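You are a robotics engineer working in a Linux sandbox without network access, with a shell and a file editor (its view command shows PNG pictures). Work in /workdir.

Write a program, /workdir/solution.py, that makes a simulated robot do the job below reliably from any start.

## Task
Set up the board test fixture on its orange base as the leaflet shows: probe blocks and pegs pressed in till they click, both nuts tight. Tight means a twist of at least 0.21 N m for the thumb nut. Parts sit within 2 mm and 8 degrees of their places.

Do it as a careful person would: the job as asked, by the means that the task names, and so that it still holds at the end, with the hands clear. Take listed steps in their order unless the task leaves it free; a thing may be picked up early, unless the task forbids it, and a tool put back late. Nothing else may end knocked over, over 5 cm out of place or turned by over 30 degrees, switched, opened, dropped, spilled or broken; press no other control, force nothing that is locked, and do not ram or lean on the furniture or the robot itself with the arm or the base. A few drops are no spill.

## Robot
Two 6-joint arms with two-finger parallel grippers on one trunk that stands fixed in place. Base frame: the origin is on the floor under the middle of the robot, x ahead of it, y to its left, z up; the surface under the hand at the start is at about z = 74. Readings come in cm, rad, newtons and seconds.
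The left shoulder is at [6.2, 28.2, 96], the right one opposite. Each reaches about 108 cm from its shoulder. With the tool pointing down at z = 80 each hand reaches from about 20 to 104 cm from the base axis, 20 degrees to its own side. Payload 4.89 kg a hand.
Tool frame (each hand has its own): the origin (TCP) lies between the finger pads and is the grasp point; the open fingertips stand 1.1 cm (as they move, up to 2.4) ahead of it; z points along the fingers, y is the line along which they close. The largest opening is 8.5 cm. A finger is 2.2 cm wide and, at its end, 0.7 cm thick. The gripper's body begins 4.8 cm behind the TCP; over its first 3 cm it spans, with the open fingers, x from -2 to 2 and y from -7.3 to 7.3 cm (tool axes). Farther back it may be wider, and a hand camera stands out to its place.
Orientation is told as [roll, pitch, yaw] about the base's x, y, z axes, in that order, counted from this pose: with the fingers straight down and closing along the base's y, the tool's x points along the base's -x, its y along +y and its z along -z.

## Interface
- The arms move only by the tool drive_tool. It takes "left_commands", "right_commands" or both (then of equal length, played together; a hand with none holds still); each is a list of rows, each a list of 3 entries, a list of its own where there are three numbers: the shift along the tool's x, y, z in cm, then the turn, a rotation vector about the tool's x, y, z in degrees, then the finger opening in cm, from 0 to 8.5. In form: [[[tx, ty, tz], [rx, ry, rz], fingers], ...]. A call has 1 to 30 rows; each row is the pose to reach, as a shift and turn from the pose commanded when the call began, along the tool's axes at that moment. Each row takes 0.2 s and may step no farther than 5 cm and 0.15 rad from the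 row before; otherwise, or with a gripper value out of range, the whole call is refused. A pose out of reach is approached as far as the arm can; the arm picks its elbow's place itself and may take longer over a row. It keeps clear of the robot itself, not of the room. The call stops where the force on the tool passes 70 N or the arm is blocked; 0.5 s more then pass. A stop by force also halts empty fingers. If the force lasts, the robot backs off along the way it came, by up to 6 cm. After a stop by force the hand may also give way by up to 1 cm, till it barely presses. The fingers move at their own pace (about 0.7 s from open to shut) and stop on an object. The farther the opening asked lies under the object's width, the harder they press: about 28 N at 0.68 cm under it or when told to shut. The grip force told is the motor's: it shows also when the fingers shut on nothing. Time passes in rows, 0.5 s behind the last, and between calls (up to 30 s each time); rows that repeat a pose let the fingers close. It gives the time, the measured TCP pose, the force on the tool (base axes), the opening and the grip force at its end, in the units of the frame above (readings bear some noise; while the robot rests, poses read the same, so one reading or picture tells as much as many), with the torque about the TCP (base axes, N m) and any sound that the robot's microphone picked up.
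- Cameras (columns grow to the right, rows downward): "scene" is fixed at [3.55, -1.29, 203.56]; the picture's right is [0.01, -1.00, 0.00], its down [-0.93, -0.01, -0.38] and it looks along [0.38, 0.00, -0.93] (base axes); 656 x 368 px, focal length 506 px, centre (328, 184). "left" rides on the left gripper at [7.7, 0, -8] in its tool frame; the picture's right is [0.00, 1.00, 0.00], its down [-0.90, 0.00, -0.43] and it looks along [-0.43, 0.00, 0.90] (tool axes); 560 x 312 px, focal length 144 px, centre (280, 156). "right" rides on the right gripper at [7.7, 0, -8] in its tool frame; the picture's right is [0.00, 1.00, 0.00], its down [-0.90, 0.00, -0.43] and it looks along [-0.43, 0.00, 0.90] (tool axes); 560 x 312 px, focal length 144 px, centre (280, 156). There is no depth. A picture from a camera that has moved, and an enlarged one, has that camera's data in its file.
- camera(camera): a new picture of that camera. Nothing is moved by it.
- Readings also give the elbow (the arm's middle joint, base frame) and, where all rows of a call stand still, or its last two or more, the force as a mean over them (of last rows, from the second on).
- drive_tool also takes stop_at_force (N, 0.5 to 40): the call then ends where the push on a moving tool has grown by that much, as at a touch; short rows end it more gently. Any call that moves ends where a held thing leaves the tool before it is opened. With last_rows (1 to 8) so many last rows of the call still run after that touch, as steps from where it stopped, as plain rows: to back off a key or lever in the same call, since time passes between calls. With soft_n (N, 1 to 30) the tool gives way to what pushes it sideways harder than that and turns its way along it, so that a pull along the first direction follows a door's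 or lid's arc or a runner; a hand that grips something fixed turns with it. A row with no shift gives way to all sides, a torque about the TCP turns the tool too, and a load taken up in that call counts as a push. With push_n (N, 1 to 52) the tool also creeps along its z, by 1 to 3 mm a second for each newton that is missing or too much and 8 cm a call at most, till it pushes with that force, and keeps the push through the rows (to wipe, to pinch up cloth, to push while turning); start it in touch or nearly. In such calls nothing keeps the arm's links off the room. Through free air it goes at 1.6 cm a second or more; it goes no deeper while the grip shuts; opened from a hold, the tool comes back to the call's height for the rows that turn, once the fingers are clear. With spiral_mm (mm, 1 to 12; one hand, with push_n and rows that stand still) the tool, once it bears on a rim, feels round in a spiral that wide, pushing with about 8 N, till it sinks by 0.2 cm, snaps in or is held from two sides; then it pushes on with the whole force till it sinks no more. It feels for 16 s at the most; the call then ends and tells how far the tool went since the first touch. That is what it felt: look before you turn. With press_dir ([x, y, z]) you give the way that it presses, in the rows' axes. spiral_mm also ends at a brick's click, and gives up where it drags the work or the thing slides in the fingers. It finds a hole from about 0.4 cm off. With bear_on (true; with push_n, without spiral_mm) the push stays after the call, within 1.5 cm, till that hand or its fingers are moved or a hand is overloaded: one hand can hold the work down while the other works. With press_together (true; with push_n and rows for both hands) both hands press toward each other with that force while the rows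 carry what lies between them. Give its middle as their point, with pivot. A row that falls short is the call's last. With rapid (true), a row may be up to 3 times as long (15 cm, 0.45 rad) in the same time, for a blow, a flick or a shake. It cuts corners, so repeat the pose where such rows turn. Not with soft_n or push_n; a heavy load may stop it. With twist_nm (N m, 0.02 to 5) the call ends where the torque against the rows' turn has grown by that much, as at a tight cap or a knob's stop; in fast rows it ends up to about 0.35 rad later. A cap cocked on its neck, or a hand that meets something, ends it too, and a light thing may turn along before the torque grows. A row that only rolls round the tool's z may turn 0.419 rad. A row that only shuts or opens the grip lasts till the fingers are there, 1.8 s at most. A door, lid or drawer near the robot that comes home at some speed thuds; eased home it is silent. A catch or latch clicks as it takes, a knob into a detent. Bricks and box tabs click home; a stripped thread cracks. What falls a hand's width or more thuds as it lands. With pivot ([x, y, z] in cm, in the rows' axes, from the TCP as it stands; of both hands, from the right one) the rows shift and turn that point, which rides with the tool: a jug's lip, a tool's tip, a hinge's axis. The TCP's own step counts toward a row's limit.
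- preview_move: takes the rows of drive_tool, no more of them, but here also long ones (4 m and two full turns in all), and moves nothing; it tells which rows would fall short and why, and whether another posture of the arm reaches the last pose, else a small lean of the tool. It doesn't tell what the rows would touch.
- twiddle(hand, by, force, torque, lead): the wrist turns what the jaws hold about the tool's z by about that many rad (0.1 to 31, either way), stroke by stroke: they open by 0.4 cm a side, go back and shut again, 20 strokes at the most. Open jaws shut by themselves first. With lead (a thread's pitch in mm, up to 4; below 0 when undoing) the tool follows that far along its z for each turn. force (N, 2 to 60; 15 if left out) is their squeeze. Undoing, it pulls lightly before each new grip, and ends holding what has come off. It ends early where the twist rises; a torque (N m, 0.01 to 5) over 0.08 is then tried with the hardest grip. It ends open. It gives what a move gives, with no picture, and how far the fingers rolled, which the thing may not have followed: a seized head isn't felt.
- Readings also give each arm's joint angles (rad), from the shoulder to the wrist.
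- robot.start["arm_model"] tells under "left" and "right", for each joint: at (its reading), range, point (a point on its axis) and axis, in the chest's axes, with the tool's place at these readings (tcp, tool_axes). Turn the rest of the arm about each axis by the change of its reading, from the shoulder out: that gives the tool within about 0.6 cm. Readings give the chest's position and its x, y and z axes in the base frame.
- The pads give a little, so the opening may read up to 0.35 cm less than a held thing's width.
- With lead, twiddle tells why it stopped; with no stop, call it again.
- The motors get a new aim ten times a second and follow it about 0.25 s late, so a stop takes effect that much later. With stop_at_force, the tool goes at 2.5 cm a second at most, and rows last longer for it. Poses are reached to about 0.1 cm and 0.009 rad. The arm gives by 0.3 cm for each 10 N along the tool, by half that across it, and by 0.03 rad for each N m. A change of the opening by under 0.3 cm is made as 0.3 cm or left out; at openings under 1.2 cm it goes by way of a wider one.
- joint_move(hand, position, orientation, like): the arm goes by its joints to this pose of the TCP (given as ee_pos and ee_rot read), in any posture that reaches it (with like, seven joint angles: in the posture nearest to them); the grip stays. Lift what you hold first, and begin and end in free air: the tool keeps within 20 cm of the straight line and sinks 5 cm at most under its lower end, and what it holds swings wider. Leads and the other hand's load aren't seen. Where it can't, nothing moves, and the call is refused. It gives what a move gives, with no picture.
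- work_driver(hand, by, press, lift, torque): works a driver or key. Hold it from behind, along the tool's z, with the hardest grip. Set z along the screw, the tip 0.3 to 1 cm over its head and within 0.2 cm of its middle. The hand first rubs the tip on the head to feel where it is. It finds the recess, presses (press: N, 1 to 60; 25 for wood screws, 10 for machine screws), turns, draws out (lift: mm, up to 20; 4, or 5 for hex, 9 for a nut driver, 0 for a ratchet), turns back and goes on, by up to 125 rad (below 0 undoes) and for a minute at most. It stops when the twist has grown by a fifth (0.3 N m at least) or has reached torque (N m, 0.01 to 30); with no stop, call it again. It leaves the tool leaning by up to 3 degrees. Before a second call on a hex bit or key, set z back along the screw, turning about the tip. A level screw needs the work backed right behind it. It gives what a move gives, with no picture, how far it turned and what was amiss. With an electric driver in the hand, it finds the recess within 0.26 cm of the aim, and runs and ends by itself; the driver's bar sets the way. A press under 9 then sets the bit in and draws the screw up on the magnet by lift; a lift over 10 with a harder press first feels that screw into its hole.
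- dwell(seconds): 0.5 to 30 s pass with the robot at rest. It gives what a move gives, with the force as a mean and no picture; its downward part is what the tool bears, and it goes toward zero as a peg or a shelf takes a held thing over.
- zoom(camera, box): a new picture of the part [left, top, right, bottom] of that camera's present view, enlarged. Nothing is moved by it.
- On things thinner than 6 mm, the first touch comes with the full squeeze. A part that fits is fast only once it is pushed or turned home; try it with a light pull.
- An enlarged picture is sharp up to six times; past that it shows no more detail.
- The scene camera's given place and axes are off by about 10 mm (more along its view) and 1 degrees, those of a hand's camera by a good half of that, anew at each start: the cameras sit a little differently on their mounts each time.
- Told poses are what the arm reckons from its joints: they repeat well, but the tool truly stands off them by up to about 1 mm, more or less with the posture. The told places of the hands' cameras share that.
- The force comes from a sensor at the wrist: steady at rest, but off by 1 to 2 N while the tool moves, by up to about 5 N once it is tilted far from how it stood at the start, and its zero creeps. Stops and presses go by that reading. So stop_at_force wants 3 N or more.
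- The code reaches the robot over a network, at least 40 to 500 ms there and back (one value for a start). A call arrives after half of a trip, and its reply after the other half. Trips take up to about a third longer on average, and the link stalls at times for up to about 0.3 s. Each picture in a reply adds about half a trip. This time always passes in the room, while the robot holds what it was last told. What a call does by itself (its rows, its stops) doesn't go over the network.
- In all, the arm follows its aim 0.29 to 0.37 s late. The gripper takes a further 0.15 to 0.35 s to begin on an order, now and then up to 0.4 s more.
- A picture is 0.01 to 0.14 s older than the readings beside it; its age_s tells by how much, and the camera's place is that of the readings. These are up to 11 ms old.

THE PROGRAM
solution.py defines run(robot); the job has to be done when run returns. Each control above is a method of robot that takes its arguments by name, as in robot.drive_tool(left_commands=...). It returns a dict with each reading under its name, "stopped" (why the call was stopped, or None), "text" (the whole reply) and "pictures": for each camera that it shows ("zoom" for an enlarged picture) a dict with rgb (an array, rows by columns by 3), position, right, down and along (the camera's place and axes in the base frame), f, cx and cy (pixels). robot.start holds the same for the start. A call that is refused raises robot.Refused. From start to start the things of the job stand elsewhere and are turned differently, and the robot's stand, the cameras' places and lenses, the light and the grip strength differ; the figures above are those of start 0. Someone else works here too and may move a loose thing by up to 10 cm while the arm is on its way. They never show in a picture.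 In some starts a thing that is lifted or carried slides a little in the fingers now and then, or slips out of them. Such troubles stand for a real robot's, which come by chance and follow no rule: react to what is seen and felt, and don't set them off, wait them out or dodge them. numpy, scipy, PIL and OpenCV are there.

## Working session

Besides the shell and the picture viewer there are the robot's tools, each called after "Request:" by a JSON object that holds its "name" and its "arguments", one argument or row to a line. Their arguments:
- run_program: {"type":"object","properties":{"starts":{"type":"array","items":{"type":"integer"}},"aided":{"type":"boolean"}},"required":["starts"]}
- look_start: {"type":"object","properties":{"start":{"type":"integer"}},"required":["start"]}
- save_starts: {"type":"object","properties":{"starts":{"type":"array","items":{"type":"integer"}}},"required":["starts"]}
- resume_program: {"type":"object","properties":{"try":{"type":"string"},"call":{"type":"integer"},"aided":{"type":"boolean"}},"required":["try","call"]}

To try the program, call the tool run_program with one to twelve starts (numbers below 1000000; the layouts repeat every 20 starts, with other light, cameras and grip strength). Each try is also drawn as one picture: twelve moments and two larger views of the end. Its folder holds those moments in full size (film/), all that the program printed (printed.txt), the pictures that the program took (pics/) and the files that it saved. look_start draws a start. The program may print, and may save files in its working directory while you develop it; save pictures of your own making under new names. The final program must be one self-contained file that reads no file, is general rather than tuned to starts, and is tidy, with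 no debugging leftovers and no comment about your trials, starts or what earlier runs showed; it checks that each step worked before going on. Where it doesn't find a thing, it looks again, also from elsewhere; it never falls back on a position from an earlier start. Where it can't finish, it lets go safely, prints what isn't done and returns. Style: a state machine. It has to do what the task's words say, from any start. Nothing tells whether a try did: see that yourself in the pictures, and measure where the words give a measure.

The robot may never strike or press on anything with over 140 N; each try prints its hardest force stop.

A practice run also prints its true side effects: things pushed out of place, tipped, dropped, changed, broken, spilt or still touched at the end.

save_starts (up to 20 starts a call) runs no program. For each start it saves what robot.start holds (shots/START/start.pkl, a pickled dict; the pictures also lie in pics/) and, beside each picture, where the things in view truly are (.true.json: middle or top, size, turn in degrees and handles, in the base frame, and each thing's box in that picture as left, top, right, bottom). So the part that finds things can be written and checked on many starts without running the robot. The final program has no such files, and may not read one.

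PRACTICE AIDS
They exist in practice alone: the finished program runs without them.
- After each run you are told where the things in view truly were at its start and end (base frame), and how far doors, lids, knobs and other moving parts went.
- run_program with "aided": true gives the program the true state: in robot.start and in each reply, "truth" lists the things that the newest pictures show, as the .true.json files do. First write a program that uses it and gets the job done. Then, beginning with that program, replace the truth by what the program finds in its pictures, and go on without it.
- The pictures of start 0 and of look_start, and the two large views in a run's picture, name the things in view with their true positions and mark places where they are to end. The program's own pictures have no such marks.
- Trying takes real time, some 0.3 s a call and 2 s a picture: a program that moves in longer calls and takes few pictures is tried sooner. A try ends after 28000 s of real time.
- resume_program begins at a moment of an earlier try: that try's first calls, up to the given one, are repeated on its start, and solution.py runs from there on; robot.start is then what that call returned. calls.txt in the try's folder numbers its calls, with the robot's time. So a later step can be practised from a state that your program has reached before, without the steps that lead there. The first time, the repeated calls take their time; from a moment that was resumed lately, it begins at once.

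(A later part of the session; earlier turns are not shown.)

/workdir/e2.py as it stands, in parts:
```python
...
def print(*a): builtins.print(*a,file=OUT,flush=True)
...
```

```bash
cd /workdir && awk 'length>120{c++} length>130{d++} END{print c, d}' lib.py; awk 'length>120{print FILENAME": "FNR": "length}' src/*.py | wc -l; cat dev.py | head -120; cat edit.py
```

```text
38 1
38

import pickle, builtins, os, time, traceback
OUT = open("log.txt", "w")
np.set_printoptions(precision=2, suppress=True, linewidth=200)
def say(*a): builtins.print(*a, file=OUT, flush=True)
def P(T): return f"{T[:3,3]} yaw {np.degrees(yaw_of(T)):.1f} tilt {np.degrees(tilt_of(T)):.1f}"
LOG, CALLS, NOW = [], [], dict(state='', job=None, n=0, clock=0.0, limit=(1500, 2600))
SKIP = ('left', 'right', 'chest', 'clock')
class Proxy:
    def __init__(self, robot):
        self._r = robot; self.start = robot.start; self.Refused = robot.Refused
    def __getattr__(self, name):
        f = getattr(self._r, name)
        def call(**kw):
            NOW['n'] += 1
            if NOW['n'] > NOW['limit'][0] or NOW['clock'] > NOW['limit'][1]: raise KeyboardInterrupt
            r = f(**kw)
            job = NOW['job']; side = job.arm.side if job else 'left'
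            NOW['clock'] = r.get('clock', NOW['clock'])
            rec = {k: v for k, v in r.items() if k not in ('pictures',)}
            rec.update(n=NOW['n'], name=name, state=NOW['state'], side=side,
                       load=(job.arm.load.kind.name, job.arm.load.T.copy()) if job and job.arm.load else None)
            CALLS.append(rec)
            if name not in ('camera', 'zoom') and side + '_ee_pos' in r:
                extra = '|'.join(l for l in r['text'].split('\n') if l and not l.startswith(SKIP) and not l.startswith('truth'))
                extra = extra.replace('the commanded pose is now the measured one', '').replace("the commanded pose now lies on the row's line, as far along as the tool got", '').replace('the force on the tool changed by as much as was asked', 'force')
                opts = {k: v for k, v in kw.items() if not k.endswith('_commands') and k != 'press_dir'}
                rows = max([len(v) for k, v in kw.items() if k.endswith('_commands')] + [0])
                say(f"      #{NOW['n']} {name} {rows} {opts or ''} t={r['clock']:.0f} {side[0]} p={np.array(r[side+'_ee_pos'])} F={np.round(r[side+'_wrist_force'],1)} Mz={r[side+'_ft_torque'][2]:.2f} w={r[side+'_width']:.2f} g={r[side+'_grasp_force']:.0f} {extra[:300]}")
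            return r
        return call
_look = Arm.look
def look(self, *a, **k):
    v = _look(self, *a, **k)
    job = NOW['job']
    LOG.append(dict(name=NOW['state'], n=NOW['n'], side=self.side, jpg=cv2.imencode('.png', v.rgb)[1], told=v.told, f=v.f, centre=v.centre, tool=v.tool,
                    width=self.width, load=(self.load.kind.name, self.load.T.copy()) if self.load else None, offset=self.lens.offset.copy(), gains=self.lens.gains.copy(),
                    step=job.steps[0].kind.name if job.steps else '', base=job.bench.base.copy() if job.bench else None,
                    fitted=[(t.kind.name, t.T.copy()) for t in job.bench.fitted] if job.bench else [],
                    loose=[(t.kind.name, t.T.copy()) for t in job.bench.loose] if job.bench else []))
    say(f"      #{NOW['n']} pic {len(LOG)-1} {self.side}")
    return v
Arm.look = look
def traced(cls, name, show):
    f = getattr(cls, name)
    def g(self, *a, **k):
        r = f(self, *a, **k)
        say('    ' + name + ': ' + show(self, r, *a))
        return r
    setattr(cls, name, g)
traced(Bench, 'refit', lambda b, r, t, v: f"{r} {t.kind.name} {P(t.T)} score {t.score:.2f}")
traced(Bench, 'misfit', lambda b, r, t, v: f"{r} {t.kind.name} {P(t.T)} score {t.score:.2f}")
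traced(Bench, 'follow_base', lambda b, r, *a: f"{r} {P(b.base)}")
traced(Bench, 'take_stock', lambda b, r, *a: ''.join(f"\n        {t.kind.name} {P(t.T)} {t.score:.2f}" for t in b.loose))
traced(Job, 'plan', lambda j, r, *a: f"{r}" + (f" {j.grip.arm.side} {j.grip.thing.kind.name} at {j.grip.thing.middle} tilt {np.degrees(j.grip.tilt):.0f} w {j.grip.width} open {j.grip.opening:.1f} cost {j.grip.cost:.2f} final {j.seat_aim.final} {j.seat_aim.T[:3,3]}" if r else ''))
def wrap_state(name):
    f = getattr(Job, name)
    def g(self):
        NOW['state'] = name; NOW['job'] = self
        say(f"== {name} [{self.steps[0].kind.name if self.steps else ''} {18-len(self.steps)}] t={NOW['clock']:.0f} cpu={time.process_time():.0f} call={NOW['n']}")
        if os.path.exists('/workdir/STOP'): raise KeyboardInterrupt
        if name == 'choose':
            SNAP[NOW['n']] = snapshot(self)
        return f(self)
    setattr(Job, name, g)
SNAP = {}
def snapshot(job):
    b = job.bench
    return dict(base=b.base, fitted=[(t.kind.name, t.T) for t in b.fitted], loose=[(t.kind.name, t.T, t.score) for t in b.loose],
                clutter=[(s.T, s.half) for s in b.tall + b.low], free=b.free_spots, rests=[(s.T, s.half) for s in b.rests], steps=len(job.steps),
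                lens=[(a.lens.offset, a.lens.gains) for a in job.arms], aims=[(a.aim, a.opening) for a in job.arms], chart=b.chart.low)
for _s in State:
    if _s is not State.DONE: wrap_state(_s.name.lower())
import sys
def _tell(self, text):
    say('!! ' + text)
    e = sys.exc_info()[1]
    if e is not None and not isinstance(e, Trouble): say(traceback.format_exc())
Job.tell = _tell
KINDS = {k.name: k for k in [BASE_KIND, TRAY_KIND, PLATE_KIND, POST_KIND, BOARD_KIND, SLEEVE_KIND, BRIDGE_KIND, NUT_KIND, PEG_KIND, *BLOCK_KINDS.values()]}
def restore(robot, folder, call, s):
    snap_ = pickle.load(open(f'/workdir/runs/{folder}/snap.pkl', 'rb'))[call]
    proxy = Proxy(robot); now = robot.dwell(seconds=0.5)
    proxy.start = pickle.load(open(f'/workdir/runs/{folder}/start.pkl', 'rb'))
    job = Job(proxy)
    for a, (off, gains), (aim, op) in zip(job.arms, snap_['lens'], snap_['aims']):
        a.lens.offset, a.lens.gains = off, gains
        a.note(now); a.aim, a.opening = aim, op
    b = job.bench = Bench(pose((*(snap_["chart"] + (36, 48)), 77.2))); b.base = snap_['base']
    b.fitted = [Thing(KINDS[n], T) for n, T in snap_['fitted']]
    b.loose = [Thing(KINDS[n], T, sc) for n, T, sc in snap_['loose']]
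    b.tall, b.low = ([Solid(T, h) for T, h in snap_["clutter"] if (h[2] > LOW_CLUTTER) == k] for k in (True, False)); b.free_spots = snap_["free"]; b.rests = [Solid(T, h) for T, h in snap_.get("rests", [])]
    job.steps = job.steps[len(job.steps) - snap_['steps']:]; job.surveys = 1
    NOW['n'] = call + 1
    return job, proxy
def run(robot):
    try:
        if os.path.exists('/workdir/RESUME'):
            folder, call = open('/workdir/RESUME').read().split()[:2]
            job, proxy = restore(robot, folder, int(call), 0)
            first = State.CHOOSE
        else:
            proxy = Proxy(robot); job = Job(proxy); first = State.CALIBRATE
        pickle.dump(proxy.start, open('start.pkl', 'wb'))
        NOW['job'] = job
        if os.path.exists('/workdir/hook.py'): exec(open('/workdir/hook.py').read(), globals())
        job.run(first)
        say('END left', len(job.steps), 'clock', NOW['clock'])
    except BaseException:
        say(traceback.format_exc())
    finally:
        pickle.dump(LOG, open('log.pkl', 'wb')); pickle.dump(CALLS, open('calls.pkl', 'wb')); pickle.dump(SNAP, open('snap.pkl', 'wb'))
def sub(path, old, new, count=1):
    path='/workdir/src/'+path.replace('src/','')
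    s=open(path).read()
    assert old in s, (path, old)
    open(path,'w').write(s.replace(old,new,count))
def method(path, name, new):
    """replace a method (4-space indented def) or function by new text"""
    import re
    path='/workdir/src/'+path.replace('src/','')
    s=open(path).read()
    m=re.search(r'^( *)def '+name+r'\(', s, re.M); assert m, name
    ind=m.group(1); start=m.start()
    e=re.compile(r'\n(?=\n*(?: {0,%d}[^\s]))'%len(ind)).search(s, m.end())
    end=e.start() if e else len(s)
    while True:
        rest=s[end:].lstrip('\n')
        if s[end:end+2]=='\n\n' or not rest: break
        e=re.compile(r'\n(?=\n*(?: {0,%d}[^\s]))'%len(ind)).search(s, end+1); end=e.start() if e else len(s)
    new=new.strip('\n')
    open(path,'w').write(s[:start]+new+s[end:] if new else s[:start].rstrip('\n')+s[end:])
```

```bash
cd /workdir && cp -r src src_bak9 && awk 'length>120{print FILENAME":"FNR": "$0}' src/*.py
```

```text
src/10_parts.py:70:               [frame(0, 0, 0.64, 1.19, 1.8, 0.15), frame(0, 0, 0.64, 1.19, 0.15, 0.3), frame(0, 0, 0.25, 0.67, -0.85, 0.2)]
src/10_parts.py:162:                    [("cream", [(x, y, z) for x, y in corners(0.35, 0.35) for z in (-2, -3.5)])], all_round(1.8), -0.3, -1.1,
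src/10_parts.py:171:                 [("dark", [(0, 0, -0.4), (0, 0, -1.0)]), ("dark", [(0, 0, -2.2), (0, 0, -3.4)]), ("reddish", [(0, 0, -4.8)])],
src/20_vision.py:176:             step[free] = -np.linalg.solve(J.T @ (J * w[:, None]) + np.diag(prior), J.T @ (w * miss) + prior * total[free])
src/30_find.py:143:         """The edges on the level z, chiefly those by a colour, as complex numbers: strength, and twice the normal's angle."""
src/30_find.py:162:     """The poses that best match the pictures' edges, of a thing that rests as given at any place and yaw on a support."""
src/30_find.py:233:         green = (likeness(image, "green") > 0.5) & (image[..., 1] - image[..., 2] > 0.4 * (image[..., 1] - image[..., 0]))
src/35_bench.py:13: COCKED = {BRIDGE_KIND: [pose((0, 0, 1.4), turn((0, tilt, 0))) for tilt in (0.15, -0.15)],  # with one end or side held up
src/35_bench.py:14:           BOARD_KIND: [pose((0, 0, 0.45), turn(tilt)) for tilt in ((0, 0.07, 0), (0, -0.07, 0), (0.2, 0, 0), (-0.2, 0, 0))]}
src/35_bench.py:106:         low = [solid for solid in self.low + self.rests if not (bold or but and clearance(but.balls(1), [solid]) < -0.1)]
src/35_bench.py:141:         found = [self.rate(views, kind, one.T, ANY_WAY, solids) for one in sorted(found, key=lambda one: -one.score)[:8]]
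src/35_bench.py:156:                 places = [flat(*spot[:2], top, yaw) @ centred(kind, rest) for rest, yaws in kind.rests for yaw in yaws[::2]]
src/35_bench.py:194:             if len(self.all_of(thing.kind)) < counts[thing.kind] and clearance(thing.balls(1), self.solids()) > -OVERLAP:
src/35_bench.py:231:         gone = views[-1].shows(best.middle, solids)[0] and self.rate(views[-1:], kind, best.T, SLID, solids).score < GONE
src/35_bench.py:260:             self.rests.append(box(0, 0, 7.4, 2.7, 0, LOW_CLUTTER).moved(flat(*thing.T[:2, 3], TABLE_Z, yaw_of(thing.T))))
src/35_bench.py:296:         bare = other & (np.abs(value / np.maximum(nearby, 0.1) - 1) < 0.2) & (norm(tint - (0.97, 1.01, 1.02), axis=2) < 0.06)
src/40_arm.py:102:         return [pose(A[:3, 3] + s * (B[:3, 3] - A[:3, 3]), hand_turn(yaw0 + s * (yaw1 - yaw0), lean0 + s * (lean1 - lean0)))
src/40_arm.py:123:             some = list(itertools.takewhile(lambda T: norm(turn_vector(self.aim[:3, :3].T @ T[:3, :3])) < 2.7, poses[:30]))
src/40_arm.py:147:         self.aim = self.aim @ pose(shift * (1 if norm(shift) > 0.15 else 0.35), turn(spin * (1 if norm(spin) > 0.01 else 0.35)))
src/40_arm.py:202:         view.screens = moved(hand_solids(self.width) + (self.load.solids if self.load and not at_load else []), view.tool)
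src/40_arm.py:218:         reply = robot.drive_tool(**{arm.side + "_commands": arm.rows(poses, arm.opening) for arm, poses in some.items()})
src/45_plan.py:65:     for (z, across, width, depth), roll, shift in itertools.product(thing.kind.pinches, (0, PI), (0, -0.4, 0.4, -0.75, 0.75)):
src/45_plan.py:67:         yield Grip(thing, T, pose(z * UP + shift * R[:, 0] + (depth - fingertip(width)) * R[:, 2], R), width, PI + abs(shift))
src/45_plan.py:123:         return all(lowest(T, balls) > TABLE_Z + margin and clearance(carry_balls(T, balls), self.obstacles, margin) >= margin
src/45_plan.py:163:                               + self.strain(arm, grip.tool, 9) + self.strain(arm, hover, 0) + 0.005 * gap(arm.T, grip.tool)
src/50_job.py:27: RUN_DOWN = [(12.0, 0.24)] * 4 + [(5.0, 0.24), (3.0, 0.215), (3.0, 0.215)]  # turns, each with the twist (N m) that ends it
src/50_job.py:119:             for lean, turned, side, further in itertools.product(leans, (0, 0.8, -0.8, 1.6, -1.6), (aside, -aside, 0), (0, 4, 9)):
src/50_job.py:155:         for yaw, lean in ((0, (0, 0.3)), (1.3, (0.2, 0)), (0.6, (0, -0.25)), (-0.6, (0.3, 0)), (-1.3, (-0.25, 0)), (0, (0, 0))):
src/50_job.py:156:             T = arm.within_reach(arm.viewpoint(base[:3, 3], hand_turn(yaw * arm.inward, (lean[0] * arm.inward, lean[1])), 25))
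src/50_job.py:210:             picks = [grip for grip in later.picks(laid, self.arms, angles(50, 15)) if grip.room > 0.4 and grip.cost < 1.8]
src/50_job.py:211:             return picks and (kind is not self.step.kind or now.transfers(picks[:4], [self.final_seat()] + self.tray_seats(laid)))
src/50_job.py:225:         sorts = [functools.cache(seats) for seats in (lambda _: [self.final_seat()] * due, self.tray_seats, self.open_seats)]
src/50_job.py:246:         planner = Planner([solid for other in self.bench.loose if other.kind in (TRAY_KIND, PLATE_KIND) for solid in other.solids]
src/50_job.py:247:                           + moved(BASE.solids + [SUPERSTRUCTURE], self.bench.base) + self.bench.tall + self.bench.low, ENOUGH + 0.1)
src/50_job.py:277:             views.append(self.glance(thing.span(1.5), yaw_and_lean(self.grip.tool[:3, :3])[0], 7, but=thing, unlike=views))
src/50_job.py:320:             level = pose((*part[:2, 3], max(part[2, 3], seat.T[2, 3] + seat.entry)), turn_onto(part[:3, 2], UP) @ part[:3, :3])
src/50_job.py:382:                 arm.drive(arm.path([pose(carry(arm.T, middle) - tool[:3, :3] @ middle, tool[:3, :3])], 0.2), stop_at_force=7)
src/50_job.py:503:         goals = sorted((pose((*spot, low + 1.5), arm.aim[:3, :3]) for spot in self.bench.free_spots), key=lambda T: gap(T, arm.T))
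```

```bash
cd /workdir && cat > lint.py <<'EOF'
import ast,sys,collections
src=open('lib.py').read(); t=ast.parse(src)
top={}
for n in t.body:
    if isinstance(n,(ast.FunctionDef,ast.ClassDef)): top[n.name]=n.lineno
    elif isinstance(n,ast.Assign):
        for x in ast.walk(ast.Tuple(n.targets)):
            if isinstance(x,ast.Name): top[x.id]=n.lineno
    elif isinstance(n,(ast.Import,ast.ImportFrom)):
        for a in n.names: top[(a.asname or a.name).split('.')[0]]=n.lineno
loads=collections.Counter(x.id for x in ast.walk(t) if isinstance(x,ast.Name) and isinstance(x.ctx,ast.Load))
print('unused top',[k for k in top if not loads[k]])
attrs=collections.Counter(x.attr for x in ast.walk(t) if isinstance(x,ast.Attribute) and isinstance(x.ctx,ast.Load))
for c in t.body:
    if isinstance(c,ast.ClassDef):
        for f in c.body:
            if isinstance(f,ast.FunctionDef) and not f.name.startswith('__') and not attrs[f.name]: print('unused method',c.name,f.name)
print('unread attrs',{x.attr for x in ast.walk(t) if isinstance(x,ast.Attribute) and isinstance(x.ctx,ast.Store) and not attrs[x.attr]})
import builtins
for f in ast.walk(t):
    if isinstance(f,ast.FunctionDef):
        st={x.id for x in ast.walk(f) if isinstance(x,ast.Name) and isinstance(x.ctx,ast.Store)}|{a.arg for x in ast.walk(f) if isinstance(x,ast.arguments) for a in x.args+[v for v in (x.vararg,x.kwarg) if v]}
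        ld={x.id for x in ast.walk(f) if isinstance(x,ast.Name) and isinstance(x.ctx,ast.Load)}
        sh=[s for s in st if s in top or hasattr(builtins,s) and s!='_']
        un=[s for s in st if s not in ld and s not in ('_','self')]
        if sh: print('shadow',f.name,sh)
        if un: print('unused local',f.name,un)
allst={x.id for x in ast.walk(t) if isinstance(x,ast.Name) and isinstance(x.ctx,ast.Store)}|{a.arg for x in ast.walk(t) if isinstance(x,ast.arguments) for a in x.args+[v for v in (x.vararg,x.kwarg) if v]}|{x.name for x in ast.walk(t) if isinstance(x,(ast.FunctionDef,ast.ExceptHandler))}
print('undefined',[k for k in loads if k not in top and k not in allst and not hasattr(builtins,k)])
print('long',[i+1 for i,l in enumerate(src.split('\n')) if len(l)>120])
EOF
python lint.py
```

```text
unused top ['run']
unused method Job calibrate
unused method Job survey
unused method Job choose
unused method Job locate
unused method Job pick
unused method Job carry
unused method Job seat
unused method Job tighten
unused method Job press
unused method Job check
unused method Job recover
unused method Job set_down
unused method Job finish
unread attrs {'squeeze'}
shadow frame ['corners']
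shadow sweep ['angles']
shadow __init__ ['grips', 'pinches']
shadow posture ['angles']
shadow route ['corners']
shadow travel ['corners']
shadow glance ['corners']
undefined []
long [249, 341, 350, 566, 747, 766, 837, 875, 876, 968, 1003, 1018, 1056, 1093, 1122, 1158, 1263, 1284, 1308, 1363, 1379, 1453, 1455, 1511, 1551, 1618, 1710, 1746, 1747, 1801, 1802, 1816, 1837, 1838, 1868, 1911, 1973, 2094]
```

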